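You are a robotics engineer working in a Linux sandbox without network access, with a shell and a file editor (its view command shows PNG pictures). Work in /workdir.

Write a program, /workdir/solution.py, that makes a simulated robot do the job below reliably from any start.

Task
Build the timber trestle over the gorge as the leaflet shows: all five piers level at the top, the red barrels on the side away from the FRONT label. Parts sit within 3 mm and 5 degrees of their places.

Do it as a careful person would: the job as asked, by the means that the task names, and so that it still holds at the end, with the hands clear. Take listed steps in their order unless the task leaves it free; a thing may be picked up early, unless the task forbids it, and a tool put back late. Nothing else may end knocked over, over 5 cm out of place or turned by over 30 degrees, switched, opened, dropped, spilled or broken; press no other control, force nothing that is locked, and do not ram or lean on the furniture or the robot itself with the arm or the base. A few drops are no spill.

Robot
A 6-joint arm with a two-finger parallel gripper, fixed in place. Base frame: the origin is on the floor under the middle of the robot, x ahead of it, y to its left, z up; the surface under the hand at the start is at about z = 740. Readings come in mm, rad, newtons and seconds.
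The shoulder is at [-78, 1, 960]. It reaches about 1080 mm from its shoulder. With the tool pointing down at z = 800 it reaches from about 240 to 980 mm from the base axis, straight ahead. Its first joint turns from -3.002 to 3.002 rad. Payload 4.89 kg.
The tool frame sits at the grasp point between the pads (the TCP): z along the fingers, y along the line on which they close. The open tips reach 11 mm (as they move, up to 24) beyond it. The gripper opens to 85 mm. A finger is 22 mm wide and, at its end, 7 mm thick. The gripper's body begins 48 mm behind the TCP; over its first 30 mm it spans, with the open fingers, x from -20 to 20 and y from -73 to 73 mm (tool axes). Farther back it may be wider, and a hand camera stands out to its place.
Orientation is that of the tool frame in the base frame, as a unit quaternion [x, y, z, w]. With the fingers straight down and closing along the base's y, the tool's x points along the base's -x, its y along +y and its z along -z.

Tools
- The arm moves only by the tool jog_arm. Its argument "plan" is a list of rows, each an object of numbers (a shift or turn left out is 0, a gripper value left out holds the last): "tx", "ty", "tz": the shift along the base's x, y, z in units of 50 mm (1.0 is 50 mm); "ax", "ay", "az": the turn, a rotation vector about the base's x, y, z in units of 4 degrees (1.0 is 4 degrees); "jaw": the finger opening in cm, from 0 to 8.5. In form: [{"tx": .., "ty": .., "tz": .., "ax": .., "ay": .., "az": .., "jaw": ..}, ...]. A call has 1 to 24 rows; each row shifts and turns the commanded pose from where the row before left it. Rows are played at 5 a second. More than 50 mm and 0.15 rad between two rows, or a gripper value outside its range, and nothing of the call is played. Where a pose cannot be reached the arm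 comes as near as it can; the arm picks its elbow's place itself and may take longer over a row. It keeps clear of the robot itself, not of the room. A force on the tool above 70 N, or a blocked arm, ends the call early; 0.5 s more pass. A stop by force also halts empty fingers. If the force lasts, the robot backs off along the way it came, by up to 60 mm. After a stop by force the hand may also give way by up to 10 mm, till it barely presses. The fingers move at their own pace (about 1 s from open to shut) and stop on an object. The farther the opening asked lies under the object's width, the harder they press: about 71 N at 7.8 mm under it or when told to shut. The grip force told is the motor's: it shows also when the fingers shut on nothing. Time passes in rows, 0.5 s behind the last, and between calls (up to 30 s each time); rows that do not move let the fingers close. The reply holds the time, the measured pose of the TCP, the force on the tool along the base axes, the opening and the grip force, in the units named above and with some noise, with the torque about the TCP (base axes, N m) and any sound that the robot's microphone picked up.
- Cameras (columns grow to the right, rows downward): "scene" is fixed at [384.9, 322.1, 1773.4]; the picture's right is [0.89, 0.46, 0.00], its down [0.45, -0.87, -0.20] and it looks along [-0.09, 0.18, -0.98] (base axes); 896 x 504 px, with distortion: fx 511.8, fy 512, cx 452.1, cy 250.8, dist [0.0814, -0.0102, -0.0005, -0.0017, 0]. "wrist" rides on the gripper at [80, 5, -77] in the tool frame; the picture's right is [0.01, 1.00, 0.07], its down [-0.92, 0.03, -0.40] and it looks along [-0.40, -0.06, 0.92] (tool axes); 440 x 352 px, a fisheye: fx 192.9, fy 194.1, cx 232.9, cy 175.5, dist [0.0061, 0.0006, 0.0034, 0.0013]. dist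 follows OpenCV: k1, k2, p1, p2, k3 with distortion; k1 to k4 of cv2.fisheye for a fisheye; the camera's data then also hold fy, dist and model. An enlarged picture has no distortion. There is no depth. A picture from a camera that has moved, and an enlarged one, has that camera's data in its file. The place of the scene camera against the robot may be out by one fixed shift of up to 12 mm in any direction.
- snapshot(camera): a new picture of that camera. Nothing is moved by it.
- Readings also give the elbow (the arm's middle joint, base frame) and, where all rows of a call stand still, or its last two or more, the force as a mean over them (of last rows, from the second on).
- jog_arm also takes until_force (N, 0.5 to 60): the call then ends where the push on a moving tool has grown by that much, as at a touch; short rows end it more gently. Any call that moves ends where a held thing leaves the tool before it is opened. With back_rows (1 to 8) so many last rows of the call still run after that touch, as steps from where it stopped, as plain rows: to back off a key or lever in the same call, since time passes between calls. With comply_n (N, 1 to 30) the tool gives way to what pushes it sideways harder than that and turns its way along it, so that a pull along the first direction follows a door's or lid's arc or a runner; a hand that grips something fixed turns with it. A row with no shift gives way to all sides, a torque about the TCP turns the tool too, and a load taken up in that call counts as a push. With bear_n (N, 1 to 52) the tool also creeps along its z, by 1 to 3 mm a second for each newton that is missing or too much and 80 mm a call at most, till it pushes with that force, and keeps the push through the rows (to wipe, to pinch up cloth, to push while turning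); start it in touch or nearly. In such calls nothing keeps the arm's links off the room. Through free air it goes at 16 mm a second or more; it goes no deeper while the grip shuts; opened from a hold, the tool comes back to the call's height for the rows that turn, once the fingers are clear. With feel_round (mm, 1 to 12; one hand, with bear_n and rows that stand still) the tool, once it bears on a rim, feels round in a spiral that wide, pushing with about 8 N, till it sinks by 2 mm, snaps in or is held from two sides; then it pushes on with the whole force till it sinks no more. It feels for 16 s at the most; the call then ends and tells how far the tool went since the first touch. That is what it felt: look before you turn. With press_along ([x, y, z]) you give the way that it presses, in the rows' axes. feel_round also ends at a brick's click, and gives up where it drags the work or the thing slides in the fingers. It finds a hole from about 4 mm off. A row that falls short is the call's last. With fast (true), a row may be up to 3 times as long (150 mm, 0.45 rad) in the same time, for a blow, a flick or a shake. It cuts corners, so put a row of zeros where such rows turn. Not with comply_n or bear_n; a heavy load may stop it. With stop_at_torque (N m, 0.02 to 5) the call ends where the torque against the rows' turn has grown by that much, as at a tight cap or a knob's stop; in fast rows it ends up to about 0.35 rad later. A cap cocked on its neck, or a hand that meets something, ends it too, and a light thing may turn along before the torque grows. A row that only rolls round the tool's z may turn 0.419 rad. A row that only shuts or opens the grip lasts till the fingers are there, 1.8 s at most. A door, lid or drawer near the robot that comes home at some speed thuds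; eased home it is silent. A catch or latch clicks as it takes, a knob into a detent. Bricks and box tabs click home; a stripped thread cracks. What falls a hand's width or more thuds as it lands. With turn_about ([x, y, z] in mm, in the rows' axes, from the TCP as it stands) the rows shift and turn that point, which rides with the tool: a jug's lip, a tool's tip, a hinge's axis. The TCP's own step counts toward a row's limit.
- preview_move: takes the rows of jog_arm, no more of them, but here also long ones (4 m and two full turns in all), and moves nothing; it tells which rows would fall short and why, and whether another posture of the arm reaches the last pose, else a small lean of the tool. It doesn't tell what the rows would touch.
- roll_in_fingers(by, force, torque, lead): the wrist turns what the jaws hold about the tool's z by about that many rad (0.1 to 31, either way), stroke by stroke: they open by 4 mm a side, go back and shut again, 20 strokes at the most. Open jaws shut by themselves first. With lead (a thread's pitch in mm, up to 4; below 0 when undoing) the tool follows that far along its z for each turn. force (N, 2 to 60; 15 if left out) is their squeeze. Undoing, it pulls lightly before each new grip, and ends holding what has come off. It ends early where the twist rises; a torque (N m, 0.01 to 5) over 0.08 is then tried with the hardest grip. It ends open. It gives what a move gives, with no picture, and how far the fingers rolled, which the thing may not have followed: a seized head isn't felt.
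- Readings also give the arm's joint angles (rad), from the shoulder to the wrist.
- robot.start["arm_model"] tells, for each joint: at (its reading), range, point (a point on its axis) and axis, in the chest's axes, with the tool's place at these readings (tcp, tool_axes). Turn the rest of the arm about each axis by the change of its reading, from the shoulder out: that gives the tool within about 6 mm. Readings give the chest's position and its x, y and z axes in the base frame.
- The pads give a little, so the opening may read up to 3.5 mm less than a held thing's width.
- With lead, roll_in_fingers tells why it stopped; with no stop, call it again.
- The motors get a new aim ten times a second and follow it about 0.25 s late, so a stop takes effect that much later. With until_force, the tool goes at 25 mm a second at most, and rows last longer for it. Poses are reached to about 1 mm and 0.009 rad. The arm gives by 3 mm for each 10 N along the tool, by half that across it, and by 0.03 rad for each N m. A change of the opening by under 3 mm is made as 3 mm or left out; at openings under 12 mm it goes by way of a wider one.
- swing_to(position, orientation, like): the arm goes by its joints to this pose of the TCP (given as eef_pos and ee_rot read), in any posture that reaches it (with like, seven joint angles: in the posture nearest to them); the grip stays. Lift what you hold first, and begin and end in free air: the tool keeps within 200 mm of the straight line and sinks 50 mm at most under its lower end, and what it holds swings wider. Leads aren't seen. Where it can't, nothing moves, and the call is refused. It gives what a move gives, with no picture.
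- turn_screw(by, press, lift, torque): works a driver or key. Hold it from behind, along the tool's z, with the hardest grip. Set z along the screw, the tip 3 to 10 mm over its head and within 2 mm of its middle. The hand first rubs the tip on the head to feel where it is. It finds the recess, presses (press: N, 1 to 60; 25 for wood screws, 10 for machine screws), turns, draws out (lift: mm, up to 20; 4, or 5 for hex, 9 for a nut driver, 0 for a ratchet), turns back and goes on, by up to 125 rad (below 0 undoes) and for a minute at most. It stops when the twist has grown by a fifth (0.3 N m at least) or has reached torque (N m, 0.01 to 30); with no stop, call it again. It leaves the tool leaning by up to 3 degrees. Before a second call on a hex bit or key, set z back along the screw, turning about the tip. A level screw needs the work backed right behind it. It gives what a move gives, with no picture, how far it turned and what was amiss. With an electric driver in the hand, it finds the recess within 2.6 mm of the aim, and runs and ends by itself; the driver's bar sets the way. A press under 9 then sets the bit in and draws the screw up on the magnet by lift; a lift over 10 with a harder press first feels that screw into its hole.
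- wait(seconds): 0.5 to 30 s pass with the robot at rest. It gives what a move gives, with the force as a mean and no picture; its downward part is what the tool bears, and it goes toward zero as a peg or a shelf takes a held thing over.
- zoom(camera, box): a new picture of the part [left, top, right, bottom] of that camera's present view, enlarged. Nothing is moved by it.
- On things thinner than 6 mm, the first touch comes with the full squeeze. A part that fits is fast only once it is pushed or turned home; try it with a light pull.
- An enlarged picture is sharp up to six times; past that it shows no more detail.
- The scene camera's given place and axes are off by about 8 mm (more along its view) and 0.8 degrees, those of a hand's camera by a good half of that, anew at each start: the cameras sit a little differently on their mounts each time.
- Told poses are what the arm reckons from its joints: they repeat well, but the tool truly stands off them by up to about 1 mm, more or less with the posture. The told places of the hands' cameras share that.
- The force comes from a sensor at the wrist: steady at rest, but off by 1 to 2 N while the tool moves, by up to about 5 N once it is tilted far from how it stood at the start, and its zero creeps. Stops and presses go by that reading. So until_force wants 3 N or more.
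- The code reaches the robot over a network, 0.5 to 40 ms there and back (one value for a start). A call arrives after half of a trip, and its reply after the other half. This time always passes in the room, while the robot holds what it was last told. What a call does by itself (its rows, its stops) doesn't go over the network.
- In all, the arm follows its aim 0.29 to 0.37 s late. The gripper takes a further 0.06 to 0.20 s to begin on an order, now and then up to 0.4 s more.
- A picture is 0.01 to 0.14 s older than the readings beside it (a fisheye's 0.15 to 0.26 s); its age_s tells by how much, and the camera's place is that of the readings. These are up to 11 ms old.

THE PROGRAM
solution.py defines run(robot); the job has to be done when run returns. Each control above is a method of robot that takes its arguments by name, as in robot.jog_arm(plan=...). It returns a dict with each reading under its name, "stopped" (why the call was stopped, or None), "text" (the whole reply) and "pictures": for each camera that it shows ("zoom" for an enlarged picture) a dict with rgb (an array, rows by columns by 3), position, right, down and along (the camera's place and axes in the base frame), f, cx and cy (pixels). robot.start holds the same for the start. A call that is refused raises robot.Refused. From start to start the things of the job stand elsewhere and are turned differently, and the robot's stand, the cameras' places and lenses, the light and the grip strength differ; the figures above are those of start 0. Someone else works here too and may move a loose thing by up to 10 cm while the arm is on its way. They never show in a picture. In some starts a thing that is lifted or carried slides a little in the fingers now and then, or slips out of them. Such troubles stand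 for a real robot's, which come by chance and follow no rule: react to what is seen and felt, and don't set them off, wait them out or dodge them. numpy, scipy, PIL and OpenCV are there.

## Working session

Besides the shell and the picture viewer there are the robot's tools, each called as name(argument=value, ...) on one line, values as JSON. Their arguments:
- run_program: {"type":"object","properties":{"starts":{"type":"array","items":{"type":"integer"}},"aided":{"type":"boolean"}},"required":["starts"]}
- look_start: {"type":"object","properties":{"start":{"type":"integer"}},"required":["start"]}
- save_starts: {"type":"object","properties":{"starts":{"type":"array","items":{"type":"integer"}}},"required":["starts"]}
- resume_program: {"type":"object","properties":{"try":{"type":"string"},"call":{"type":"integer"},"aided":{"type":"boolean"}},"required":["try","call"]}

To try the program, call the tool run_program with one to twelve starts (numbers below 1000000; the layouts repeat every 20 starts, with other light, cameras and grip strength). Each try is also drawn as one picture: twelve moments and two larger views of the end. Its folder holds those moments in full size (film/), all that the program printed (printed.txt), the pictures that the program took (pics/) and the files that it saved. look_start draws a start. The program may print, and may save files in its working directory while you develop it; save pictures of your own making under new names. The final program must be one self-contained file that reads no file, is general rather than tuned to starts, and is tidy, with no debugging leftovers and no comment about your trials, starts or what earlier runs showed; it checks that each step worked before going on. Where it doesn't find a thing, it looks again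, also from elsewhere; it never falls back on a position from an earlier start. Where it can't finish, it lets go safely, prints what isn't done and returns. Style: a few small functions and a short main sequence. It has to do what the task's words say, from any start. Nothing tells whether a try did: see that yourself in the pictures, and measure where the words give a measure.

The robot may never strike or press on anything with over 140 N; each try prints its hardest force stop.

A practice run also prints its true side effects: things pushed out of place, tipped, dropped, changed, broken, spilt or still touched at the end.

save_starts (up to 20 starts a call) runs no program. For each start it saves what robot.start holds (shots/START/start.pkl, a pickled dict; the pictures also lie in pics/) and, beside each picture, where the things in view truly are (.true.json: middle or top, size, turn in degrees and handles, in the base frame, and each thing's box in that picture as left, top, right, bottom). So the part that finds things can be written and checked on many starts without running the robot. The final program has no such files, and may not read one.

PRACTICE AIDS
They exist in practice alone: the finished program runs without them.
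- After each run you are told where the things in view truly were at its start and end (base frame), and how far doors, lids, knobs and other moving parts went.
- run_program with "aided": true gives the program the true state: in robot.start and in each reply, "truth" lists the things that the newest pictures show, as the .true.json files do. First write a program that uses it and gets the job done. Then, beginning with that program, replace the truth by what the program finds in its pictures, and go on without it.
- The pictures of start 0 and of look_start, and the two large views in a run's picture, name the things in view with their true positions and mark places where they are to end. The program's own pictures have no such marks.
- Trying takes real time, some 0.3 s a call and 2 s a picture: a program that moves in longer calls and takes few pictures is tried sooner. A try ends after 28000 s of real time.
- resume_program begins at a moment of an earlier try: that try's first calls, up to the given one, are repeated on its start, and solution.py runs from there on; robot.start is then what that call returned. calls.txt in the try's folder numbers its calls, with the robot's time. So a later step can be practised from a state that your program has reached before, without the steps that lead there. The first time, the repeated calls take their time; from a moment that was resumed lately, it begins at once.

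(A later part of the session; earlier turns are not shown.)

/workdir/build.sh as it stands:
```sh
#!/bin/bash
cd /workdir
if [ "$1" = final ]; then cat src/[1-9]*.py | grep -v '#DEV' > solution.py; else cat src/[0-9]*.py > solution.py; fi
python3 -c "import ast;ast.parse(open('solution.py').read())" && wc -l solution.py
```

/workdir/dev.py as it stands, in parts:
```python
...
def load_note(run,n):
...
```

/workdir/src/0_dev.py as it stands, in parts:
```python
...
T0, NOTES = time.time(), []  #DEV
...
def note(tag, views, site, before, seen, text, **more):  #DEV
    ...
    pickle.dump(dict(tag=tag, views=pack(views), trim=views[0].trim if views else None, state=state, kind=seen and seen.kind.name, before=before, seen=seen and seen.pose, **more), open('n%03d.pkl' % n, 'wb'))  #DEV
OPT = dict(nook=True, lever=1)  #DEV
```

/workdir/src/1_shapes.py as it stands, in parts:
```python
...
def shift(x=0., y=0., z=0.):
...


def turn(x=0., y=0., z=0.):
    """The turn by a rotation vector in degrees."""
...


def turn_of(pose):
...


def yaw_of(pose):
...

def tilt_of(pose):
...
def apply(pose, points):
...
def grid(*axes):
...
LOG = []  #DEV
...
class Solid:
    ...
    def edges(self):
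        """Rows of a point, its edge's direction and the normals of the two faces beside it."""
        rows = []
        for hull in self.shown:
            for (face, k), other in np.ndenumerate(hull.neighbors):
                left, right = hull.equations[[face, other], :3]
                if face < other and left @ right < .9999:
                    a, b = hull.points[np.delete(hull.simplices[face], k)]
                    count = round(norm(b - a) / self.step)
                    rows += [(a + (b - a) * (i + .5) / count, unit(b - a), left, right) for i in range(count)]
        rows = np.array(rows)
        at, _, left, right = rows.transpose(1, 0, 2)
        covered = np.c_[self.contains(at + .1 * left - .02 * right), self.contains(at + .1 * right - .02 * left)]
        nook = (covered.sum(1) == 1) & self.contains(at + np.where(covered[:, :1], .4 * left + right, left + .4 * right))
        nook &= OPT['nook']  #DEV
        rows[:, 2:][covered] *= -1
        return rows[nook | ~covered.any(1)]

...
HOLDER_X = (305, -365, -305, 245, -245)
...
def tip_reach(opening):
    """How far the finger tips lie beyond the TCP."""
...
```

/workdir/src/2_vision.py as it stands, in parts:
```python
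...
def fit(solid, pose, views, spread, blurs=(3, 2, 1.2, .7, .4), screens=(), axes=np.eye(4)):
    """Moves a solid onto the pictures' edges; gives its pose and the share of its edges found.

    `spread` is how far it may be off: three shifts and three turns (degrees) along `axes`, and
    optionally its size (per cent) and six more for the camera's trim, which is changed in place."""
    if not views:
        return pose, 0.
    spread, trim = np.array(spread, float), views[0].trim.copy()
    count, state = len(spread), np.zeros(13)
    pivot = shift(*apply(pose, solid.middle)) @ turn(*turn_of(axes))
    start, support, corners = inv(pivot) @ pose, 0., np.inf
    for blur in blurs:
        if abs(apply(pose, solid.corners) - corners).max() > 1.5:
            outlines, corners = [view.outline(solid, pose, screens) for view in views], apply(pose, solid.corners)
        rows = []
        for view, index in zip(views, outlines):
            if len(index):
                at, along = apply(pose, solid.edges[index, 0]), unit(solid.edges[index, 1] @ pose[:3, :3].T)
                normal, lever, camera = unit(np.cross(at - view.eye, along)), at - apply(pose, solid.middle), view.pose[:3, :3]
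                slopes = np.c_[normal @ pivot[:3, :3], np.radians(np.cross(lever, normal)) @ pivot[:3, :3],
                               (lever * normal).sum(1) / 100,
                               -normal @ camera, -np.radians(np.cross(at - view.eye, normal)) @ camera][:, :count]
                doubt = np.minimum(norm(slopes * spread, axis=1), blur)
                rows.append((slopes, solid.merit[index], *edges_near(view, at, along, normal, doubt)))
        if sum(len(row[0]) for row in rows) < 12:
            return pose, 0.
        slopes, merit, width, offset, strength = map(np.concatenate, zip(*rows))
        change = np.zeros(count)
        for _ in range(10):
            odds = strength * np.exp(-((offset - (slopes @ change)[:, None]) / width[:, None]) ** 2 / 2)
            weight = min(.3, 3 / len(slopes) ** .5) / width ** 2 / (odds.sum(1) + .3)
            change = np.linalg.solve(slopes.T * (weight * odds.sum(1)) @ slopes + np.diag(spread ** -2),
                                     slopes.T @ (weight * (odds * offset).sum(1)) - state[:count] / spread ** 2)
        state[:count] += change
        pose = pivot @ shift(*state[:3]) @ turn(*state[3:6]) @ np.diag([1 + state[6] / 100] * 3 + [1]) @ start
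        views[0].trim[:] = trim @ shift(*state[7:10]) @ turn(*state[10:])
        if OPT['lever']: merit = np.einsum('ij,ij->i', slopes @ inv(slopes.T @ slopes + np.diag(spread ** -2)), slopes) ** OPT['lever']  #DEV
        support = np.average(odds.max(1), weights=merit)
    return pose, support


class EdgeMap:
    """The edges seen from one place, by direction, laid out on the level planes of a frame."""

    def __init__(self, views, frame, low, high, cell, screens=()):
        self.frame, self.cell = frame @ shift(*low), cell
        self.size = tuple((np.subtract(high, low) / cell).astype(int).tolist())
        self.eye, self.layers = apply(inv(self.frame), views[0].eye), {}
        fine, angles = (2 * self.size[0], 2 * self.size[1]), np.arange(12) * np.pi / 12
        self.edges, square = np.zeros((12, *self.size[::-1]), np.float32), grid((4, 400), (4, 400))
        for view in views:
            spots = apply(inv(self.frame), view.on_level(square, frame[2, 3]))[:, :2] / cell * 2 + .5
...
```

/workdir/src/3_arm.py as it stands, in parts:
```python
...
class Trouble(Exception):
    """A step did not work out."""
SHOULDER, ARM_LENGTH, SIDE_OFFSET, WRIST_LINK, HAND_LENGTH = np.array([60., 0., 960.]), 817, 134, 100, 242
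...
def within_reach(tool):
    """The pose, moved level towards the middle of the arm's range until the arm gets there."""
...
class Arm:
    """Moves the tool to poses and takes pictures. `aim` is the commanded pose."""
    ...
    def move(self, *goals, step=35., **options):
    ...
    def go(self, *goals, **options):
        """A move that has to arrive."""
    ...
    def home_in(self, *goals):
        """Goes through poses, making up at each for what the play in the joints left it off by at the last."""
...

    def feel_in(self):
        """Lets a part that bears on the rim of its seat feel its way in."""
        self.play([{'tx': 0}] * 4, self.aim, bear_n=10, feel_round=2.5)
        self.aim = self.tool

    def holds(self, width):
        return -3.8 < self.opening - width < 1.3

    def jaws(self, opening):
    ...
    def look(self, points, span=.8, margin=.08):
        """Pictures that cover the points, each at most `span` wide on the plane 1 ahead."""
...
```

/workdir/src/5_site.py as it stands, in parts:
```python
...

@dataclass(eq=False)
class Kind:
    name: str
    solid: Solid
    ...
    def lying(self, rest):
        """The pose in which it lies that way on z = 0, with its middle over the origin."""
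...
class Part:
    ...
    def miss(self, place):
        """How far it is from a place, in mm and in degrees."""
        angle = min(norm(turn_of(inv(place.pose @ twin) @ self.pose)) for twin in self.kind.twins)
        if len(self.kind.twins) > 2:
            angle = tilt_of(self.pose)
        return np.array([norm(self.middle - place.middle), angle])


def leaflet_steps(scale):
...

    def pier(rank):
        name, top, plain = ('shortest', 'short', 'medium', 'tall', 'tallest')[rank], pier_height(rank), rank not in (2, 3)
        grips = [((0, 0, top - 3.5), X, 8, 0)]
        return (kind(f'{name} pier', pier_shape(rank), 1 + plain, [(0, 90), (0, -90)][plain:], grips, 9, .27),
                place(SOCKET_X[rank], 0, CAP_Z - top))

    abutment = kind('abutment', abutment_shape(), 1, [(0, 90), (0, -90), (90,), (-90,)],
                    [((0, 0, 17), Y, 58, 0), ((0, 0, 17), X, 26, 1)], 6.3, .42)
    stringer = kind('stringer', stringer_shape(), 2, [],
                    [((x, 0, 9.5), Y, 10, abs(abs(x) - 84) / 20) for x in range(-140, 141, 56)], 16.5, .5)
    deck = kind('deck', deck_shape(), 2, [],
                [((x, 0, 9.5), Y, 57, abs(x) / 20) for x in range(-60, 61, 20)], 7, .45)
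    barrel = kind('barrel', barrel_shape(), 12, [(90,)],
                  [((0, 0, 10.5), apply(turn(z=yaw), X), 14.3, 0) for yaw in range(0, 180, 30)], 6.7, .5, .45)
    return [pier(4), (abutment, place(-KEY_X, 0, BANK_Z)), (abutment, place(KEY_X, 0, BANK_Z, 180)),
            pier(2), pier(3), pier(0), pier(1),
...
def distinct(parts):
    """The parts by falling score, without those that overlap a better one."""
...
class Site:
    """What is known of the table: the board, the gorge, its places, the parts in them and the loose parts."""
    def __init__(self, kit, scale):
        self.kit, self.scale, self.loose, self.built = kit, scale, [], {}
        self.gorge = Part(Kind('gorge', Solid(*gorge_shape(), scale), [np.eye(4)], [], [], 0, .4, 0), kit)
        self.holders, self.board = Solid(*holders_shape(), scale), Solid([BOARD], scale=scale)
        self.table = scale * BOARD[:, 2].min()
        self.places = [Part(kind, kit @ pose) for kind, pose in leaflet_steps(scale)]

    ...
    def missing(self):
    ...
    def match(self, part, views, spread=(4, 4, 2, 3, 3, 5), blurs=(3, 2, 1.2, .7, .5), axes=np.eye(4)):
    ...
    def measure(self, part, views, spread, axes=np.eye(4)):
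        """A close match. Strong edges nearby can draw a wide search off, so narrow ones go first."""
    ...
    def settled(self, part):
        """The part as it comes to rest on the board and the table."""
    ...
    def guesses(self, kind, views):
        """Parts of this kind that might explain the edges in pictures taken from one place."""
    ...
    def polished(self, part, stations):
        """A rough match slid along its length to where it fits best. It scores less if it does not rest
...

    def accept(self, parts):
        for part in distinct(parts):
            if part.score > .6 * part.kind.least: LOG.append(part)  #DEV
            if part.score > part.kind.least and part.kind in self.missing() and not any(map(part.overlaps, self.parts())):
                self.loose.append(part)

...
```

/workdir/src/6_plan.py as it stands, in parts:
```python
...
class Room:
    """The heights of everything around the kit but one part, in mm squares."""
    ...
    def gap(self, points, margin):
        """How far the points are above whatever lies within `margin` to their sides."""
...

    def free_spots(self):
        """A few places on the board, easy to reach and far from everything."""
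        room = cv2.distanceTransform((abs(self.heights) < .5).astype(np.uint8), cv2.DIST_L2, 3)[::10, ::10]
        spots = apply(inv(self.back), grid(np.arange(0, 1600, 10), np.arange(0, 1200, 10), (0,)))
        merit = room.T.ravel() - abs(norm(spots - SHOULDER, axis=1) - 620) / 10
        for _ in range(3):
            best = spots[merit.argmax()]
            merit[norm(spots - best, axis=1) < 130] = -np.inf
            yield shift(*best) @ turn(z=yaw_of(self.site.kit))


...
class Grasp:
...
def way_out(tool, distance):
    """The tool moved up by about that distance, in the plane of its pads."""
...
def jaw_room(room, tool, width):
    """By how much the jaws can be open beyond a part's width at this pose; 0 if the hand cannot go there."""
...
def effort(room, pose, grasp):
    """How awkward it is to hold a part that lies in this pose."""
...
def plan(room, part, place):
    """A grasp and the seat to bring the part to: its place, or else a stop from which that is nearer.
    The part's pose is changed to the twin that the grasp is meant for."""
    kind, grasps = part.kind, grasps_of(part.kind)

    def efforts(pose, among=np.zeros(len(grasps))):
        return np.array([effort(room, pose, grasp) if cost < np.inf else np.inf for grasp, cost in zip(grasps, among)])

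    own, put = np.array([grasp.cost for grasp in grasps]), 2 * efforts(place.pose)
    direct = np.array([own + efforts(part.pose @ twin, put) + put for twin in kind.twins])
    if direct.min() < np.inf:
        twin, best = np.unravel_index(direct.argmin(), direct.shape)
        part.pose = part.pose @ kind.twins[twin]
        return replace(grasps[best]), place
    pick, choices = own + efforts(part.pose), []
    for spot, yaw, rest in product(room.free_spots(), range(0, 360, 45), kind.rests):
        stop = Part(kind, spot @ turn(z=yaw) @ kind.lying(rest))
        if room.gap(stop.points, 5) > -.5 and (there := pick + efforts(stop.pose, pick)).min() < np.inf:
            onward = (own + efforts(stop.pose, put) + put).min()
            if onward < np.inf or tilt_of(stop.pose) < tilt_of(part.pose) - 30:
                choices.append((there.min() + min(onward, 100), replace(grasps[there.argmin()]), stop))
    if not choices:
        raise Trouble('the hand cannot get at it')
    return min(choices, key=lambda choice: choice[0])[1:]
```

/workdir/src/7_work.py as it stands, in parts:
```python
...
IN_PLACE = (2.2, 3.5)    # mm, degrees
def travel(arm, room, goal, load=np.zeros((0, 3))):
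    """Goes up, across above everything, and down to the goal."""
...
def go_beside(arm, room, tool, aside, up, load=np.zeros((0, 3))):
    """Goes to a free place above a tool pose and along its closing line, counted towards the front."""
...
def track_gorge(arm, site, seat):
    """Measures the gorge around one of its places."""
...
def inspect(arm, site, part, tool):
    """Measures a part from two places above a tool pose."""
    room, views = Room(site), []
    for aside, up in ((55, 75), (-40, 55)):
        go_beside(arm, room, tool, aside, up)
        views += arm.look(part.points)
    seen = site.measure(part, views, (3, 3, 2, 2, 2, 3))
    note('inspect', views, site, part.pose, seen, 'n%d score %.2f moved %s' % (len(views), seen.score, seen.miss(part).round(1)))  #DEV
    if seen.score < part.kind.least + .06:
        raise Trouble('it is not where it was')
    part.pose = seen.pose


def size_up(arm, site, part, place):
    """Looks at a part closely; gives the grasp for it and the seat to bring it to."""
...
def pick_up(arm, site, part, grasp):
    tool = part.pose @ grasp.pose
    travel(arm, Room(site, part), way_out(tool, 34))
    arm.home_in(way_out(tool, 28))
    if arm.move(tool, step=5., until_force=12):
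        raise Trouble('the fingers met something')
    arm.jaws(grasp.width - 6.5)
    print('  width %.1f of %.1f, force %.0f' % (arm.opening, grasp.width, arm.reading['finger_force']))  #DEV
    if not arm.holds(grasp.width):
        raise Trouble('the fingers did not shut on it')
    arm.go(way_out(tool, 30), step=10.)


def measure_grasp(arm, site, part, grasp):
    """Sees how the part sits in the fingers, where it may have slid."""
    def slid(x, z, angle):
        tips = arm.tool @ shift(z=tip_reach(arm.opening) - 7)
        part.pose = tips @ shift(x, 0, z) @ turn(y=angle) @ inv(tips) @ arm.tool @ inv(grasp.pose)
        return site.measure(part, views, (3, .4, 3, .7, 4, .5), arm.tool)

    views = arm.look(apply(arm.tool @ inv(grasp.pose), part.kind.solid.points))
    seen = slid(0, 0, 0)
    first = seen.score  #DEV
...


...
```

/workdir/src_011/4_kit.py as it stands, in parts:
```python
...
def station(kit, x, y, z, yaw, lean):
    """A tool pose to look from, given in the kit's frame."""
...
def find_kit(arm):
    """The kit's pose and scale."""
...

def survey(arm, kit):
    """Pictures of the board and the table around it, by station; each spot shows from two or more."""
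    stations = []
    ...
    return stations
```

```bash
cd /workdir && cat > ed.py <<'E'
def sub(f,a,b):
    f='/workdir/src/'+f; s=open(f).read(); assert s.count(a)==1,(f,a,s.count(a)); open(f,'w').write(s.replace(a,b))
def span(f,a,b,new):
    s=open('/workdir/src/'+f).read(); i=s.index(a); j=s.index(b,i) if b else len(s); open('/workdir/src/'+f,'w').write(s[:i]+new+s[j:])
E
python3 - <<'E'
from ed import *
sub('1_shapes.py',"        nook &= OPT['nook']  #DEV\n","")
sub('0_dev.py',"OPT = dict(nook=True, lever=1)  #DEV","OPT = dict()  #DEV")
span('2_vision.py',"        if OPT['lever']","\n\nclass EdgeMap",'''    leverage = (slopes @ inv(slopes.T @ slopes + np.diag(spread ** -2)) * slopes).sum(1)
    return pose, np.average(odds.max(1), weights=leverage)
''')
sub('2_vision.py',"rows.append((slopes, solid.merit[index], *edges","rows.append((slopes, *edges")
sub('2_vision.py',"slopes, merit, width","slopes, width")
sub('2_vision.py',"start, support, corners = inv(pivot) @ pose, 0., np.inf","start, corners = inv(pivot) @ pose, np.inf")
sub('2_vision.py','''gives its pose and the share of its edges found.
''','''gives its pose and the share of its edges found, each
    counted by how much the pose hangs on it.
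''')
span('3_arm.py',"    def feel_in","    def holds","")
span('4_kit.py',"def survey",None,'''def survey(arm, kit, count):
    """Pictures of the board and the table around it, by station; each spot shows from two or more.
    Each survey, by its count, looks from other places."""
    stations, reach = [], 560 + 60 * (count > 0)
    for k, x in enumerate(np.linspace(400, -400, 6) + (0, 40, -40)[count % 3]):
        y = (-105, -10)[(k + count) % 2]
        arm.go(station(kit, x, y, 310, 90, -8 - y / 10))
        area = grid(np.linspace(max(x - 240, -reach), min(x + 240, reach), 13), np.linspace(260 - reach, 170, 13), (0,))
        stations.append(arm.look(apply(kit, area), span=.85, margin=.06))
    return stations
''')
span('5_site.py',"        if len(self.kind.twins) > 2:","        return np.array([norm","        if len(self.kind.twins) > 2:\n            angle = tilt_of(inv(place.pose) @ self.pose)\n")
sub('5_site.py',"6.3, .42)","6.3, .38)")
span('5_site.py',"    def accept",None,'''    def accept(self, parts, margin=0.):
        for part in distinct(parts):
            if part.score > .6 * part.kind.least: LOG.append(part)  #DEV
            wanted = part.kind in self.missing() and part.score > part.kind.least + margin
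            if wanted and not any(map(part.overlaps, self.parts())):
                self.loose.append(part)

    def take_stock(self, stations):
        """Finds the loose parts: where they last were, in their places, the piers in holders, or anywhere."""
        views, last = sum(stations, []), self.loose
        self.loose = []
        last += [place for place in self.places if place not in self.built]
        last += [Part(kind, self.kit @ shift(x * self.scale) @ turn(z=yaw))
                 for kind in self.missing() if 'pier' in kind.name for x in HOLDER_X for yaw in (0, 180)]
        likely = [self.match(part, views, (1, 1, .7, .5, 1, 1), (1.5, 1, .5)) for part in last]
        self.accept(likely, .06)
        for kind in sorted(self.missing(), key=lambda kind: -len(kind.solid.edges)):
            rough = distinct(self.match(guess, views) for station in stations for guess in self.guesses(kind, station))
            self.accept([self.polished(part, stations) for part in rough[:6]] + [part for part in likely if part.kind is kind])
''')
sub('5_site.py',"self.loose, self.built = kit, scale, [], {}","self.loose, self.built, self.surveys = kit, scale, [], {}, 0")
span('6_plan.py',"    def free_spots","\n\n@dataclass",'''    def stops(self, kind):
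        """Ways to put a part down on the board, easy to reach and far from everything."""
        room = cv2.distanceTransform((abs(self.heights) < .5).astype(np.uint8), cv2.DIST_L2, 3)[::10, ::10]
        spots = apply(inv(self.back), grid(np.arange(0, 1600, 10), np.arange(0, 1200, 10), (0,)))
        merit = room.T.ravel() - abs(norm(spots - SHOULDER, axis=1) - 620) / 10
        for _ in range(3):
            spot = spots[merit.argmax()]
            merit[norm(spots - spot, axis=1) < 130] = -np.inf
            for rest, yaw in product(kind.rests, range(0, 360, 45)):
                stop = Part(kind, shift(*spot) @ turn(z=yaw + yaw_of(self.site.kit)) @ kind.lying(rest))
                if self.gap(stop.points, 5) > -.5:
                    yield stop
''')
span('6_plan.py',"    for spot, yaw, rest in product","            onward =",'''    for stop in room.stops(kind):
        if (there := pick + efforts(stop.pose, pick)).min() < np.inf:
''')
span('7_work.py',"    seen = site.measure(part, views, (3, 3, 2","    note('inspect'",'''    seen = site.measure(part, views, (3, 3, 2, 2, 2, 3))
    resting = site.settled(seen)
    if (resting.miss(seen) < (4, 8)).all():
        before, part.pose = part.pose, resting.pose
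        resting = site.measure(part, views, (2, 2, 1, .1, .1, 2))
        print('  resting %.2f free %.2f' % (resting.score, seen.score), resting.miss(seen).round(1)); part.pose = before  #DEV
        seen = resting if resting.score > seen.score - .05 else seen
''')
sub('7_work.py',"""    if seen.score < part.kind.least + .06:
""","""    if seen.score < part.kind.least + .06:
        site.loose.remove(part)
""")
sub('7_work.py','''    arm.go(way_out(tool, 30), step=10.)

''','''    off = inv(tool) @ arm.tool
    grasp.pose = grasp.pose @ shift(off[0, 3], 0, off[2, 3]) @ turn(y=turn_of(off)[1])

''')
span('7_work.py',"def measure_grasp",None,'''def slid_part(site, part, tool, opening, views):
    """The best match of a held part among the ways it can slide between the pads, the shorter the likelier."""
    tips, expected = tool @ shift(z=tip_reach(opening) - 7), replace(part)

    def best(bases, slides, spread, blurs):
        matches = []
        for base, (x, z, angle) in product(bases, slides):
            part.pose = tips @ shift(x, 0, z) @ turn(y=angle) @ inv(tips) @ base.pose
            matches.append(site.match(part, views, spread, blurs, tool))
        return max(matches, key=lambda match: match.score - .02 * np.log1p(match.miss(expected).sum() / 2))

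    rough = best([expected], grid((-6, 0, 6), (-4, 0, 4, 8), (-16, -8, 0, 8, 16)), (3, .2, 2, .2, 4, .2), (2, 1.2, .7, .4))
    return best([expected, rough], grid((-1.5, 0, 1.5), (-1.5, 0, 1.5), (-1, 0, 1)), (1.5, .4, 1.5, .5, 1, .4), (.8, .5, .3, .3))


def measure_grasp(arm, site, part, grasp):
    """Sees how the part sits in the fingers."""
    part.pose = arm.tool @ inv(grasp.pose)
    views = arm.look(part.points, span=.5, margin=.07)
    t = time.process_time()  #DEV
    seen = slid_part(site, part, arm.tool, arm.opening, views)
    note('held', views, site, arm.tool @ inv(grasp.pose), seen, 'n%d %.0fs score %.2f slid %s %s' % (len(views), time.process_time() - t, seen.score, (inv(arm.tool) @ seen.pose - inv(grasp.pose))[:3, 3].round(1), turn_of(inv(arm.tool) @ seen.pose @ grasp.pose).round(1)))  #DEV
    part.pose, grasp.pose = seen.pose, inv(seen.pose) @ arm.tool


def let_go(arm, room, width):
    """Takes the pressure off, opens, and rises."""
    arm.go(arm.tool)
    arm.jaws(width + max(jaw_room(room, arm.tool, width), 5))
    arm.go(way_out(arm.aim, 30), step=10.)


def set_down(arm, site, part, grasp, seat):
    """Carries the held part to a seat, lowers it until it sits there, and lets go."""
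    room, depth, in_bridge = Room(site, part), part.kind.depth, seat in site.places
    for nudge in (0, 0, 1.8, -1.8):
        arm.go(way_out(arm.aim, 30), step=10.)
        load = apply(inv(grasp.pose), part.kind.solid.points)
        go_beside(arm, room, seat.pose @ grasp.pose, 27, depth + 16, load)
        measure_grasp(arm, site, part, grasp)
        if in_bridge:
            track_gorge(arm, site, seat)
        tool = seat.pose @ grasp.pose @ shift(nudge)
        travel(arm, room, shift(z=depth + 16) @ tool, apply(inv(grasp.pose), part.kind.solid.points))
        arm.home_in(*(shift(z=depth + height) @ tool for height in (12, 8, 4)))
        part.pose = arm.tool @ inv(grasp.pose); print('  hover: off', abs(part.points - seat.points)[:, :2].max(0).round(1), end='')  #DEV
        stop = arm.move(shift(z=-3) @ tool, step=2., until_force=9)
        print('  down: off', (arm.tool - tool)[:3, 3].round(1), turn_of(arm.tool @ inv(tool)).round(1), arm.reading['force'], str(stop)[15:30])  #DEV
        if not arm.holds(grasp.width):
            raise Trouble('it slipped out of the fingers')
        if arm.tool[2, 3] < tool[2, 3] + 1.8 or not in_bridge:
            part.pose = seat.pose
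            return let_go(arm, room, grasp.width)
    raise Trouble('it does not go into its seat')


def put_aside(arm, site, part, grasp, origin):
    """Puts the held part down on a free spot, or else where it came from."""
    room = Room(site, part)
    stops = (stop for stop in room.stops(part.kind) if effort(room, stop.pose, grasp) < np.inf)
    set_down(arm, site, part, grasp, next(stops, origin))


def bring(arm, site, part, grasp, seat):
    """Moves a part to a seat. One that is down in it already, but askew, is only pushed straight."""
    origin = replace(part)
    pick_up(arm, site, part, grasp)
    if (part.miss(seat) < (8, 8)).all() and abs(part.middle - seat.middle)[2] < 1.5:
        arm.move(seat.pose @ grasp.pose, step=1., until_force=9)
        part.pose = arm.tool @ inv(grasp.pose)
        return let_go(arm, Room(site, part), grasp.width)
    try:
        set_down(arm, site, part, grasp, seat)
    except Trouble:
        print('  !! at %s' % (apply(inv(site.kit), arm.tool[:3, 3]).round()), arm.opening, arm.reading['finger_force'], arm.reading.get('sound'))  #DEV
        if arm.holds(grasp.width):
            put_aside(arm, site, part, grasp, origin)
        raise


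def fill(arm, site, place):
    """Brings the nearest fitting part to a place or, where one grasp cannot do that, a step nearer."""
    parts = [part for part in site.loose if part.kind is place.kind]
    if not parts:
        raise Trouble('it was not found')
    part = min(parts, key=lambda part: norm(part.middle - place.middle))
    grasp, seat = size_up(arm, site, part, place)
    if (part.miss(place) > IN_PLACE).any():
        bring(arm, site, part, grasp, seat)
        inspect(arm, site, part, seat.pose @ grasp.pose)
    if seat is place:
        track_gorge(arm, site, place)
    print('  miss', part.miss(place).round(1))  #DEV
    if (part.miss(place) < IN_PLACE).all():
        site.loose.remove(part)
        site.built[place] = part


def look_round(arm, site):
    arm.go(within_reach(shift(z=max(site.kit[2, 3] + 250 - arm.aim[2, 3], 0)) @ arm.aim))
    stations = survey(arm, site.kit, site.surveys)
    site.surveys += 1
    note('survey', sum(stations, []), site, None, None, '', sizes=[len(s) for s in stations])  #DEV
    site.take_stock(stations)
    print('missing', [k.name for k in site.missing()], [(p.kind.name, apply(inv(site.kit), p.middle).round().tolist(), round(tilt_of(p.pose)), round(float(p.score), 2)) for p in site.loose])  #DEV


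def run(robot):
    arm = Arm(robot)
    site = Site(*find_kit(arm))
    look_round(arm, site)
    troubles = []  #DEV
    for place in site.places:
        for _ in range(4):
            print(place.kind.name, 'call', arm.calls, 't %.0f' % (time.time() - T0))  #DEV
            try:
                fill(arm, site, place)
            except Trouble as trouble:
                print(f'{place.kind.name}: {trouble}')
                troubles.append((place.kind.name, str(trouble)[:50], arm.calls))  #DEV
                arm.jaws(arm.opening + 10)
                look_round(arm, site)
            if place in site.built:
                break
        else:
            break
    arm.move(within_reach(shift(z=200) @ arm.aim))
    stations = survey(arm, site.kit, 0); note('final', sum(stations, []), site, None, None, '', sizes=[len(s) for s in stations])  #DEV
    arm.move(station(site.kit, -200, -300, 320, 90, 0))
    print(' ' * 2500, 'BUILT', len(site.built), troubles, 't %.0f' % (time.time() - T0))  #DEV
''')
E
cat > t10.py <<'E'
from dev import *
import re
rng=np.random.default_rng(int(sys.argv[1]))
for run in sys.argv[2:]:
    txt=open(f'runs/{run}/printed.txt').read()
    for n in map(int,re.findall(r'force \d+\n  \[(\d+)\] held',txt)):
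        V,site,part,D=load_note(run,n); tool=V[0].screens[0][1]; op=D['views'][0]['opening']; t=time.time()
        a=slid_part(site,part,tool,op,V); t=time.time()-t; s=''
        for k in range(2):
            sl=rng.uniform((-4,-9,-8),(4,2,8))*(1,1,k); tips=tool@shift(z=17)
            part.pose=tips@shift(sl[0],0,sl[1])@turn(y=sl[2])@inv(tips)@D['before']
            b=slid_part(site,part,tool,op,V); e=(inv(tool)@(b.pose-a.pose))[:3,3]
            s+=' | ok' if norm(e)<.7 else ' | %s %.2f %s'%(sl.round(),b.score,e.round(1))
        print(run[9:],n,D['kind'][:8],'%.0fs %.2f'%(t,a.score),(inv(tool)@(a.pose-D['before']))[:3,3].round(1),s,flush=True)
E
export OMP_NUM_THREADS=1 OPENBLAS_NUM_THREADS=1; python3 t10.py 0 013_start0 013_start32 > o1.txt 2>&1 & python3 t10.py 1 013_start24 > o2.txt 2>&1; wait; cat o1.txt o2.txt | tr -s ' '
```

```text
0 3 tallest 1s 0.49 [ 0.4 -0.4 -0. ] | ok | ok
0 8 abutment 1s 0.78 [-0.4 -0.6 -0.9] | ok | ok
0 13 abutment 1s 0.68 [-0.3 -0.8 -0.3] | ok | ok
0 18 medium p 2s 0.52 [-1. -0.7 0.6] | ok | ok
0 27 tall pie 2s 0.57 [-0.4 -1.4 1.4] | ok | [ 4. -1. 2.] 0.49 [ 5.2 0. -3.2]
0 32 shortest 1s 0.48 [-0.5 -0.6 -0.3] | ok | ok
32 3 tallest 1s 0.47 [-0.3 0.4 -0.9] | ok | ok
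32 8 abutment 1s 0.65 [-0.5 0.3 -0.4] | ok | ok
32 17 abutment 1s 0.71 [ 0.7 -0.2 -0.4] | ok | ok
32 22 medium p 1s 0.49 [-0.7 -0.7 1.1] | ok | ok
32 34 medium p 1s 0.53 [-0.2 -0. -0.1] | ok | ok
32 39 tall pie 1s 0.54 [-0.4 0.2 -0.2] | ok | ok
32 44 shortest 1s 0.41 [-0.5 0.9 -0.8] | ok | ok
32 49 short pi 1s 0.48 [ 0.3 -0.3 -0.4] | ok | ok
32 54 stringer 1s 0.83 [-0.1 -0.2 -1.7] | ok | ok
32 60 stringer 2s 0.73 [ 0.2 0.1 -0.2] | ok | ok
32 67 deck 4s 0.73 [ 0.2 -0.3 -0.9] | ok | ok
32 72 deck 4s 0.73 [ 1.1 -0.2 -1.3] | ok | ok
32 77 barrel 1s 0.80 [ 0.5 -0.2 -0.5] | ok | ok
32 86 barrel 1s 0.84 [ 1.8 -0.2 -0.9] | ok | ok
32 97 barrel 1s 0.82 [ 0.5 -0.1 -1.5] | ok | [ 0. -6. -4.] 0.82 [ 0.4 -0. -0.7]
24 3 tallest 1s 0.50 [-0.2 -0.2 -0.4] | ok | ok
24 8 abutment 1s 0.70 [ 0.4 -0.9 -0. ] | ok | ok
24 13 abutment 1s 0.76 [ 0.1 -0.8 -0.2] | ok | ok
24 18 medium p 2s 0.61 [-0.6 -0.4 0.1] | ok | ok
24 23 tall pie 2s 0.64 [ 0. 0.1 -0.4] | ok | ok
24 28 shortest 1s 0.52 [-0.6 -0.6 -0.4] | ok | ok
24 33 short pi 1s 0.52 [ 0.5 -0.6 -0.9] | ok | ok
24 38 stringer 2s 0.89 [ 1.9 -0.6 -2.6] | [ 1. -6. 0.] 0.88 [0.8 0. 0.3] | [ 0. -3. 4.] 0.87 [-4.4 -0. -0.3]
24 43 stringer 2s 0.76 [ 0.2 -1. -1.4] | [-3. 0. 0.] 0.76 [-3. 0.1 0.6] | [ 2. -7. 5.] 0.76 [ 0.7 -0. -0.3]
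24 48 deck 4s 0.75 [ 0.4 -0.7 -1.1] | ok | ok
24 53 deck 4s 0.76 [ 0.3 -1.3 -0.1] | ok | ok
24 58 barrel 1s 0.76 [ 0.6 -0.7 0. ] | ok | [ 4. -7. -0.] 0.75 [-3.6 0.2 2.8]
24 65 barrel 1s 0.74 [-0.2 -0.7 -0.7] | [ 3. -4. 0.] 0.73 [ 1.3 -0.1 -1.5] | [-4. -2. 7.] 0.72 [-3.9 0.1 3.2]
```

```bash
cd /workdir && ./build.sh
```

```text
1174 solution.py
```

run_program(starts=[0,32,22,23,25,26,28,37])

```text
start 0: the program ran to its end; ended at 489 s after 477 calls; force stops 0; side effects: none; picture: runs/014_start0/film.png
truly, at the start (base frame, mm): shortest timber pier middle [480.0, 726.0, 770.0], turned -169.0 degrees; medium timber pier middle [-89.0, 619.0, 784.0], turned 11.0 degrees; tallest timber pier middle [-32.0, 624.0, 793.0], turned -169.0 degrees; tall timber pier middle [423.0, 721.0, 789.0], turned 11.0 degrees; short timber pier middle [-144.0, 601.0, 775.0], turned -169.0 degrees; stone abutment middle [70.0, 413.0, 768.0], turned -11.0 degrees; long stringer middle [219.0, 587.0, 754.0], turned -173.0 degrees; track deck middle [-55.0, 502.0, 755.0], turned 180.0 degrees; red water barrel middle [-67.0, 453.0, 758.0], turned -132.0 degrees; stone abutment middle [574.0, 558.0, 772.0], turned 150.0 degrees; long stringer middle [224.0, 532.0, 754.0], turned -169.0 degrees; track deck middle [254.0, 483.0, 755.0], turned 10.0 degrees; red water barrel middle [499.0, 586.0, 758.0], turned -139.0 degrees; plaster gorge middle [196.0, 669.0, 783.0], turned 11.0 degrees; trestle kit board middle [207.0, 614.0, 748.0], turned 11.0 degrees
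truly, at the end (base frame, mm): shortest timber pier middle [91.0, 649.0, 825.0], turned -168.0 degrees; medium timber pier middle [142.0, 666.0, 816.0], turned 11.0 degrees; tallest timber pier middle [196.0, 670.0, 802.0], turned -168.0 degrees; tall timber pier middle [247.0, 686.0, 810.0], turned 11.0 degrees; short timber pier middle [300.0, 691.0, 819.0], turned -169.0 degrees; stone abutment middle [40.0, 639.0, 834.0], turned -169.0 degrees; long stringer middle [219.0, 587.0, 754.0], turned -173.0 degrees; track deck middle [-55.0, 502.0, 755.0], turned 180.0 degrees; red water barrel middle [-67.0, 453.0, 758.0], turned -132.0 degrees; stone abutment middle [352.0, 701.0, 834.0], turned 12.0 degrees; long stringer middle [224.0, 532.0, 754.0], turned -169.0 degrees; track deck middle [254.0, 483.0, 755.0], turned 10.0 degrees; red water barrel middle [499.0, 586.0, 758.0], turned -139.0 degrees; trestle kit board middle [207.0, 614.0, 748.0], turned 11.0 degrees; plaster gorge middle [196.0, 670.0, 783.0], turned 11.0 degrees
                                                                                                                                                                                                                                                                                                                                                                                                                                                                                                                                                                                                                                                                                                                                                                                                                                                                                                                                                                                                                                                                                                                                                                                                                                                                                                                                                                                                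                                                                                                                                                                                                                                                                                                                                                                                                                                                                                                                                                                                                                                                                                                                                                                                                                                                                                                                                                                                     BUILT 7 [('stringer', 'the fingers met something', 286), ('stringer', 'the fingers met something', 328), ('stringer', 'the fingers met something', 370), ('stringer', 'the fingers met something', 412)] t 638

start 32: the program ran to its end; ended at 592 s after 484 calls; force stops 0; side effects: none; picture: runs/014_start32/film.png
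truly, at the start (base frame, mm): shortest timber pier middle [644.0, 534.0, 763.0], turned 176.0 degrees; medium timber pier middle [78.0, 583.0, 777.0], turned -4.0 degrees; tallest timber pier middle [134.0, 572.0, 786.0], turned 176.0 degrees; tall timber pier middle [589.0, 543.0, 783.0], turned -4.0 degrees; short timber pier middle [22.0, 580.0, 769.0], turned 176.0 degrees; stone abutment middle [339.0, 368.0, 765.0], turned -46.0 degrees; long stringer middle [364.0, 455.0, 748.0], turned -179.0 degrees; track deck middle [83.0, 475.0, 749.0], turned 171.0 degrees; red water barrel middle [16.0, 430.0, 751.0], turned 48.0 degrees; stone abutment middle [702.0, 503.0, 765.0], turned -132.0 degrees; long stringer middle [217.0, 646.0, 748.0], turned 175.0 degrees; track deck middle [465.0, 381.0, 749.0], turned 11.0 degrees; red water barrel middle [614.0, 462.0, 751.0], turned 84.0 degrees; plaster gorge middle [361.0, 555.0, 776.0], turned -4.0 degrees; trestle kit board middle [357.0, 499.0, 742.0], turned -4.0 degrees
truly, at the end (base frame, mm): shortest timber pier middle [257.0, 563.0, 817.0], turned 176.0 degrees; medium timber pier middle [310.0, 565.0, 809.0], turned -4.0 degrees; tallest timber pier middle [361.0, 555.0, 795.0], turned 176.0 degrees; tall timber pier middle [414.0, 557.0, 803.0], turned -4.0 degrees; short timber pier middle [465.0, 547.0, 812.0], turned 175.0 degrees; stone abutment middle [205.0, 567.0, 827.0], turned 176.0 degrees; long stringer middle [363.0, 570.0, 839.0], turned 176.0 degrees; track deck middle [281.0, 561.0, 846.0], turned -5.0 degrees; red water barrel middle [416.0, 595.0, 845.0], turned 52.0 degrees; stone abutment middle [517.0, 543.0, 827.0], turned -4.0 degrees; long stringer middle [360.0, 540.0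, 839.0], turned 176.0 degrees; track deck middle [442.0, 549.0, 846.0], turned -4.0 degrees; red water barrel middle [312.0, 602.0, 845.0], turned 88.0 degrees; plaster gorge middle [361.0, 555.0, 776.0], turned -4.0 degrees; trestle kit board middle [357.0, 499.0, 742.0], turned -4.0 degrees
                                                                                                                                                                                                                                                                                                                                                                                                                                                                                                                                                                                                                                                                                                                                                                                                                                                                                                                                                                                                                                                                                                                                                                                                                                                                                                                                                                                                                                                                                                                                                                                                                                                                                                                                                                                                                                                                                                                                                                                                                                                                                                                                                                                         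                                                                                                                                                                                                                                                                                                                                                                                         BUILT 13 [] t 727

start 22: the program ran to its end; ended at 238 s after 229 calls; force stops 0; side effects: none; picture: runs/014_start22/film.png
truly, at the start (base frame, mm): shortest timber pier middle [684.0, 524.0, 768.0], turned 166.0 degrees; medium timber pier middle [118.0, 671.0, 783.0], turned -14.0 degrees; tallest timber pier middle [172.0, 651.0, 791.0], turned 166.0 degrees; tall timber pier middle [629.0, 543.0, 788.0], turned -14.0 degrees; short timber pier middle [61.0, 679.0, 774.0], turned 166.0 degrees; stone abutment middle [64.0, 470.0, 770.0], turned -169.0 degrees; long stringer middle [258.0, 425.0, 753.0], turned 174.0 degrees; track deck middle [99.0, 558.0, 754.0], turned 149.0 degrees; red water barrel middle [51.0, 515.0, 756.0], turned -97.0 degrees; stone abutment middle [606.0, 311.0, 767.0], turned 20.0 degrees; long stringer middle [355.0, 459.0, 753.0], turned 164.0 degrees; track deck middle [661.0, 423.0, 754.0], turned 156.0 degrees; red water barrel middle [712.0, 496.0, 756.0], turned 92.0 degrees; plaster gorge middle [400.0, 594.0, 782.0], turned -14.0 degrees; trestle kit board middle [386.0, 539.0, 747.0], turned -14.0 degrees; trestle leaflet middle [494.0, 831.0, 871.0], turned -8.0 degrees
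truly, at the end (base frame, mm): shortest timber pier middle [684.0, 524.0, 768.0], turned 166.0 degrees; medium timber pier middle [114.0, 672.0, 783.0], turned -14.0 degrees; tallest timber pier middle [164.0, 655.0, 759.0], turned -174.0 degrees; tall timber pier middle [629.0, 543.0, 788.0], turned -14.0 degrees; short timber pier middle [61.0, 679.0, 774.0], turned 166.0 degrees; stone abutment middle [64.0, 470.0, 770.0], turned -169.0 degrees; long stringer middle [258.0, 425.0, 753.0], turned 174.0 degrees; track deck middle [99.0, 558.0, 754.0], turned 149.0 degrees; red water barrel middle [51.0, 515.0, 756.0], turned -97.0 degrees; stone abutment middle [606.0, 311.0, 767.0], turned 20.0 degrees; long stringer middle [355.0, 459.0, 753.0], turned 164.0 degrees; track deck middle [661.0, 423.0, 754.0], turned 156.0 degrees; red water barrel middle [712.0, 496.0, 756.0], turned 92.0 degrees; trestle kit board middle [386.0, 539.0, 747.0], turned -14.0 degrees
                                                                                                                                                                                                                                                                                                                                                                                                                                                                                                                                                                                                                                                                                                                                                                                                                                                                                                                                                                                                                                                                                                                                                                                                                                                                                                                                                                                                                                                                      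                                                                                                                                                                                                                                                                                                                                                                                                                                                                                                                                                                                                                                                                                                                                                                                                                                                                        BUILT 0 [('tallest pier', 'stopped in row 8: the held thing left the tool; th', 67), ('tallest pier', 'the hand cannot get at it', 99), ('tallest pier', 'the hand cannot get at it', 131), ('tallest pier', 'the hand cannot get at it', 163)] t 432

start 23: the program ran to its end; ended at 688 s after 571 calls; force stops 0; side effects: none; picture: runs/014_start23/film.png
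truly, at the start (base frame, mm): shortest timber pier middle [537.0, 728.0, 765.0], turned -178.0 degrees; medium timber pier middle [-63.0, 714.0, 780.0], turned 2.0 degrees; tallest timber pier middle [-4.0, 709.0, 789.0], turned -178.0 degrees; tall timber pier middle [478.0, 732.0, 786.0], turned 2.0 degrees; short timber pier middle [-122.0, 705.0, 771.0], turned -178.0 degrees; stone abutment middle [200.0, 535.0, 767.0], turned 71.0 degrees; long stringer middle [236.0, 604.0, 749.0], turned -175.0 degrees; track deck middle [-163.0, 536.0, 748.0], turned 76.0 degrees; red water barrel middle [-78.0, 546.0, 753.0], turned 125.0 degrees; stone abutment middle [416.0, 530.0, 767.0], turned 66.0 degrees; long stringer middle [242.0, 572.0, 749.0], turned -178.0 degrees; track deck middle [616.0, 679.0, 750.0], turned 57.0 degrees; red water barrel middle [500.0, 643.0, 753.0], turned -70.0 degrees
truly, at the end (base frame, mm): shortest timber pier middle [127.0, 714.0, 822.0], turned -178.0 degrees; medium timber pier middle [181.0, 722.0, 813.0], turned 2.0 degrees; tallest timber pier middle [237.0, 718.0, 799.0], turned -178.0 degrees; tall timber pier middle [292.0, 726.0, 807.0], turned 2.0 degrees; short timber pier middle [347.0, 721.0, 816.0], turned -178.0 degrees; stone abutment middle [402.0, 723.0, 832.0], turned 2.0 degrees; long stringer middle [236.0, 635.0, 749.0], turned 175.0 degrees; track deck middle [-163.0, 536.0, 748.0], turned 76.0 degrees; red water barrel middle [-78.0, 546.0, 753.0], turned 125.0 degrees; stone abutment middle [72.0, 712.0, 832.0], turned -178.0 degrees; long stringer middle [241.0, 581.0, 748.0], turned -178.0 degrees; track deck middle [616.0, 679.0, 750.0], turned 57.0 degrees; red water barrel middle [500.0,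 643.0, 753.0], turned -70.0 degrees
                                                                                                                                                                                                                                                                                                                                                                                                                                                                                                                                                                                                                                                                                                                                                                                                                                                                                                                                                                                                                                                                                                                                                                                                                                                                                                                                                                                                                                                                                                                                                                                                                                                                                                                                                                                                                                                                                                                                                                                                                                                                                                                                                                                   BUILT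 7 [('abutment', 'stopped in row 9: the held thing left the tool; th', 96), ('abutment', 'it was not found', 155), ('abutment', 'it was not found', 187), ('abutment', 'it was not found', 219), ('stringer', 'the hand cannot get at it', 398), ('stringer', 'the fingers did not shut on it', 441), ('stringer', 'the hand cannot get at it', 473), ('stringer', 'the hand cannot get at it', 505)] t 883

start 25: the program ran to its end; ended at 519 s after 497 calls; force stops 0; side effects: none; picture: runs/014_start25/film.png
truly, at the start (base frame, mm): shortest timber pier middle [668.0, 482.0, 777.0], turned 172.0 degrees; medium timber pier middle [87.0, 573.0, 791.0], turned -8.0 degrees; tallest timber pier middle [143.0, 558.0, 800.0], turned 172.0 degrees; tall timber pier middle [612.0, 496.0, 797.0], turned -8.0 degrees; short timber pier middle [29.0, 575.0, 783.0], turned 172.0 degrees; stone abutment middle [-16.0, 412.0, 779.0], turned -43.0 degrees; long stringer middle [596.0, 268.0, 752.0], turned -7.0 degrees; track deck middle [82.0, 471.0, 762.0], turned 172.0 degrees; red water barrel middle [36.0, 423.0, 765.0], turned -32.0 degrees; stone abutment middle [768.0, 373.0, 770.0], turned 178.0 degrees; long stringer middle [352.0, 379.0, 761.0], turned -7.0 degrees; track deck middle [627.0, 377.0, 762.0], turned 171.0 degrees; red water barrel middle [671.0, 321.0, 765.0], turned 117.0 degrees; plaster gorge middle [377.0, 524.0, 790.0], turned -8.0 degrees; trestle kit board middle [369.0, 467.0, 755.0], turned -8.0 degrees; trestle leaflet middle [443.0, 752.0, 879.0], turned -10.0 degrees
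truly, at the end (base frame, mm): shortest timber pier middle [270.0, 540.0, 833.0], turned 172.0 degrees; medium timber pier middle [325.0, 539.0, 824.0], turned -8.0 degrees; tallest timber pier middle [378.0, 524.0, 810.0], turned 172.0 degrees; tall timber pier middle [432.0, 523.0, 818.0], turned -9.0 degrees; short timber pier middle [484.0, 509.0, 827.0], turned 172.0 degrees; stone abutment middle [217.0, 548.0, 842.0], turned 172.0 degrees; long stringer middle [596.0, 268.0, 752.0], turned -7.0 degrees; track deck middle [82.0, 471.0, 762.0], turned 172.0 degrees; red water barrel middle [36.0, 423.0, 765.0], turned -32.0 degrees; stone abutment middle [538.0, 501.0, 842.0], turned -8.0 degrees; long stringer middle [380.0, 540.0, 856.0], turned -8.0 degrees; track deck middle [627.0, 377.0, 762.0], turned 171.0 degrees; red water barrel middle [671.0, 321.0, 765.0], turned 117.0 degrees; plaster gorge middle [377.0, 524.0, 790.0], turned -8.0 degrees; trestle kit board middle [369.0, 467.0, 755.0], turned -8.0 degrees
                                                                                                                                                                                                                                                                                                                                                                                                                                                                                                                                                                                                                                                                                                                                                                                                                                                                                                                                                                                                                                                                                                                                                                                                                                                                                                                                                                                                         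                                                                                                                                                                                                                                                                                                                                                                                                                                                                                                                                                                                                                                                                                                                                                                                                                                                                                                                                                        BUILT 8 [('stringer', 'the fingers did not shut on it', 301), ('stringer', 'the fingers did not shut on it', 344), ('stringer', 'the fingers did not shut on it', 388), ('stringer', 'the fingers did not shut on it', 431)] t 642

start 26: the program ran to its end; ended at 846 s after 716 calls; force stops 0; side effects: none; picture: runs/014_start26/film.png
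truly, at the start (base frame, mm): shortest timber pier middle [392.0, 883.0, 772.0], turned -165.0 degrees; medium timber pier middle [-185.0, 736.0, 787.0], turned 15.0 degrees; tallest timber pier middle [-127.0, 744.0, 796.0], turned -165.0 degrees; tall timber pier middle [334.0, 873.0, 792.0], turned 15.0 degrees; short timber pier middle [-240.0, 714.0, 778.0], turned -165.0 degrees; stone abutment middle [-282.0, 674.0, 765.0], turned 8.0 degrees; long stringer middle [164.0, 624.0, 756.0], turned -162.0 degrees; track deck middle [-161.0, 632.0, 757.0], turned -159.0 degrees; red water barrel middle [-148.0, 584.0, 760.0], turned 106.0 degrees; stone abutment middle [417.0, 780.0, 774.0], turned 118.0 degrees; long stringer middle [185.0, 692.0, 756.0], turned -172.0 degrees; track deck middle [541.0, 755.0, 753.0], turned -62.0 degrees; red water barrel middle [467.0, 724.0, 760.0], turned 18.0 degrees
truly, at the end (base frame, mm): shortest timber pier middle [-1.0, 777.0, 829.0], turned -165.0 degrees; medium timber pier middle [50.0, 798.0, 820.0], turned 15.0 degrees; tallest timber pier middle [104.0, 806.0, 805.0], turned -165.0 degrees; tall timber pier middle [156.0, 826.0, 814.0], turned 15.0 degrees; short timber pier middle [210.0, 834.0, 823.0], turned -165.0 degrees; stone abutment middle [-54.0, 763.0, 839.0], turned -165.0 degrees; long stringer middle [109.0, 791.0, 852.0], turned -165.0 degrees; track deck middle [23.0, 784.0, 860.0], turned -165.0 degrees; red water barrel middle [39.0, 836.0, 858.0], turned 112.0 degrees; stone abutment middle [263.0, 848.0, 839.0], turned 15.0 degrees; long stringer middle [100.0, 821.0, 852.0], turned 15.0 degrees; track deck middle [186.0, 828.0, 860.0], turned -165.0 degrees; red water barrel middle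 [145.0, 865.0, 858.0], turned 28.0 degrees
                                                                                                                                                                                                                                                                                                                                                                                                                                                                                                                                                                                                                                                                                                                                                                                                                                                                                                                                                                                                                                                                                                                                                                                                                                                                                                                                                                                                                                                                                                                                                                                                                                                                                                                                                                                                                                                                                                                                                                                                                                                                                                                                                                                                                                                                                                                                                                                                        BUILT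 13 [('stringer', 'stopped in row 4: the held thing left the tool; th', 307), ('barrel', 'it does not go into its seat', 533), ('barrel', 'the gorge is not where it was', 598)] t 984

start 28: the program ran to its end; ended at 570 s after 516 calls; force stops 0; side effects: none; picture: runs/014_start28/film.png
truly, at the start (base frame, mm): shortest timber pier middle [592.0, 608.0, 773.0], turned 173.0 degrees; medium timber pier middle [11.0, 683.0, 787.0], turned -7.0 degrees; tallest timber pier middle [67.0, 670.0, 796.0], turned 173.0 degrees; tall timber pier middle [535.0, 620.0, 793.0], turned -7.0 degrees; short timber pier middle [-47.0, 683.0, 779.0], turned 173.0 degrees; stone abutment middle [58.0, 507.0, 775.0], turned -44.0 degrees; long stringer middle [270.0, 553.0, 757.0], turned 168.0 degrees; track deck middle [-94.0, 760.0, 750.0], turned 86.0 degrees; red water barrel middle [-28.0, 541.0, 761.0], turned 63.0 degrees; stone abutment middle [655.0, 449.0, 775.0], turned -52.0 degrees; long stringer middle [295.0, 485.0, 757.0], turned -18.0 degrees; track deck middle [677.0, 599.0, 758.0], turned -121.0 degrees; red water barrel middle [587.0, 488.0, 761.0], turned -177.0 degrees; plaster gorge middle [301.0, 642.0, 786.0], turned -7.0 degrees; trestle kit board middle [294.0, 585.0, 751.0], turned -7.0 degrees; trestle leaflet middle [222.0, 899.0, 875.0], turned -15.0 degrees
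truly, at the end (base frame, mm): shortest timber pier middle [194.0, 655.0, 828.0], turned 173.0 degrees; medium timber pier middle [248.0, 655.0, 820.0], turned -7.0 degrees; tallest timber pier middle [301.0, 642.0, 805.0], turned 173.0 degrees; tall timber pier middle [355.0, 642.0, 814.0], turned -7.0 degrees; short timber pier middle [407.0, 630.0, 823.0], turned 173.0 degrees; stone abutment middle [140.0, 661.0, 838.0], turned 173.0 degrees; long stringer middle [302.0, 658.0, 851.0], turned 173.0 degrees; track deck middle [-94.0, 760.0, 750.0], turned 85.0 degrees; red water barrel middle [-28.0, 541.0, 761.0], turned 63.0 degrees; stone abutment middle [461.0, 623.0, 838.0], turned -7.0 degrees; long stringer middle [291.0, 628.0, 859.0], turned 173.0 degrees; track deck middle [677.0, 599.0, 758.0], turned -121.0 degrees; red water barrel middle [587.0, 488.0, 761.0], turned -177.0 degrees; trestle kit board middle [294.0, 585.0, 751.0], turned -7.0 degrees
                                                                                                                                                                                                                                                                                                                                                                                                                                                                                                                                                                                                                                                                                                                                                                                                                                                                                                                                                                                                                                                                                                                                                                                                                                                                                                                                                                                                                                                                      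                                                                                                                                                                                                                                                                                                                                                                                                                                                                                                                                                                                                                                                                                                                                                                                                                                                                                                                                                                                                                                                                                                             BUILT 8 [] t 734

start 37: the program ran to its end; ended at 663 s after 527 calls; force stops 0; side effects: none; picture: runs/014_start37/film.png
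truly, at the start (base frame, mm): shortest timber pier middle [726.0, 634.0, 769.0], turned 170.0 degrees; medium timber pier middle [133.0, 745.0, 784.0], turned -10.0 degrees; tallest timber pier middle [191.0, 728.0, 793.0], turned 170.0 degrees; tall timber pier middle [669.0, 650.0, 790.0], turned -10.0 degrees; short timber pier middle [74.0, 748.0, 775.0], turned 170.0 degrees; stone abutment middle [40.0, 576.0, 771.0], turned -82.0 degrees; long stringer middle [416.0, 596.0, 753.0], turned 165.0 degrees; track deck middle [127.0, 634.0, 754.0], turned 166.0 degrees; red water barrel middle [90.0, 584.0, 757.0], turned 86.0 degrees; stone abutment middle [643.0, 387.0, 751.0], turned -107.0 degrees; long stringer middle [375.0, 487.0, 753.0], turned 162.0 degrees; track deck middle [693.0, 527.0, 754.0], turned 171.0 degrees; red water barrel middle [707.0, 464.0, 757.0], turned 50.0 degrees; plaster gorge middle [429.0, 686.0, 783.0], turned -10.0 degrees; trestle kit board middle [419.0, 628.0, 747.0], turned -10.0 degrees
truly, at the end (base frame, mm): shortest timber pier middle [320.0, 705.0, 827.0], turned 170.0 degrees; medium timber pier middle [376.0, 703.0, 817.0], turned -10.0 degrees; tallest timber pier middle [430.0, 686.0, 803.0], turned 170.0 degrees; tall timber pier middle [485.0, 683.0, 812.0], turned -10.0 degrees; short timber pier middle [539.0, 667.0, 821.0], turned 170.0 degrees; stone abutment middle [266.0, 715.0, 837.0], turned 170.0 degrees; long stringer middle [433.0, 702.0, 850.0], turned 170.0 degrees; track deck middle [345.0, 701.0, 858.0], turned -10.0 degrees; red water barrel middle [383.0, 742.0, 857.0], turned 86.0 degrees; stone abutment middle [593.0, 658.0, 837.0], turned -10.0 degrees; long stringer middle [428.0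, 671.0, 850.0], turned -10.0 degrees; track deck middle [515.0, 672.0, 858.0], turned 170.0 degrees; red water barrel middle [492.0, 722.0, 857.0], turned 50.0 degrees
                                                                                                                                                                                                                                                                                                                                                                                                                                                                                                                                                                                                                                                                                                                                                                                                                                                                                                                                                                                                                                                                                                                                                                                                                                                                                                                                                                                                                                                                                                                                                                                                                                                                                                                                                                                                                                                                                                                                                                                                                                                                                                                                                                                                                                                                                                                       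                                                                                                                                                                                                                                                           BUILT 13 [] t 797
```

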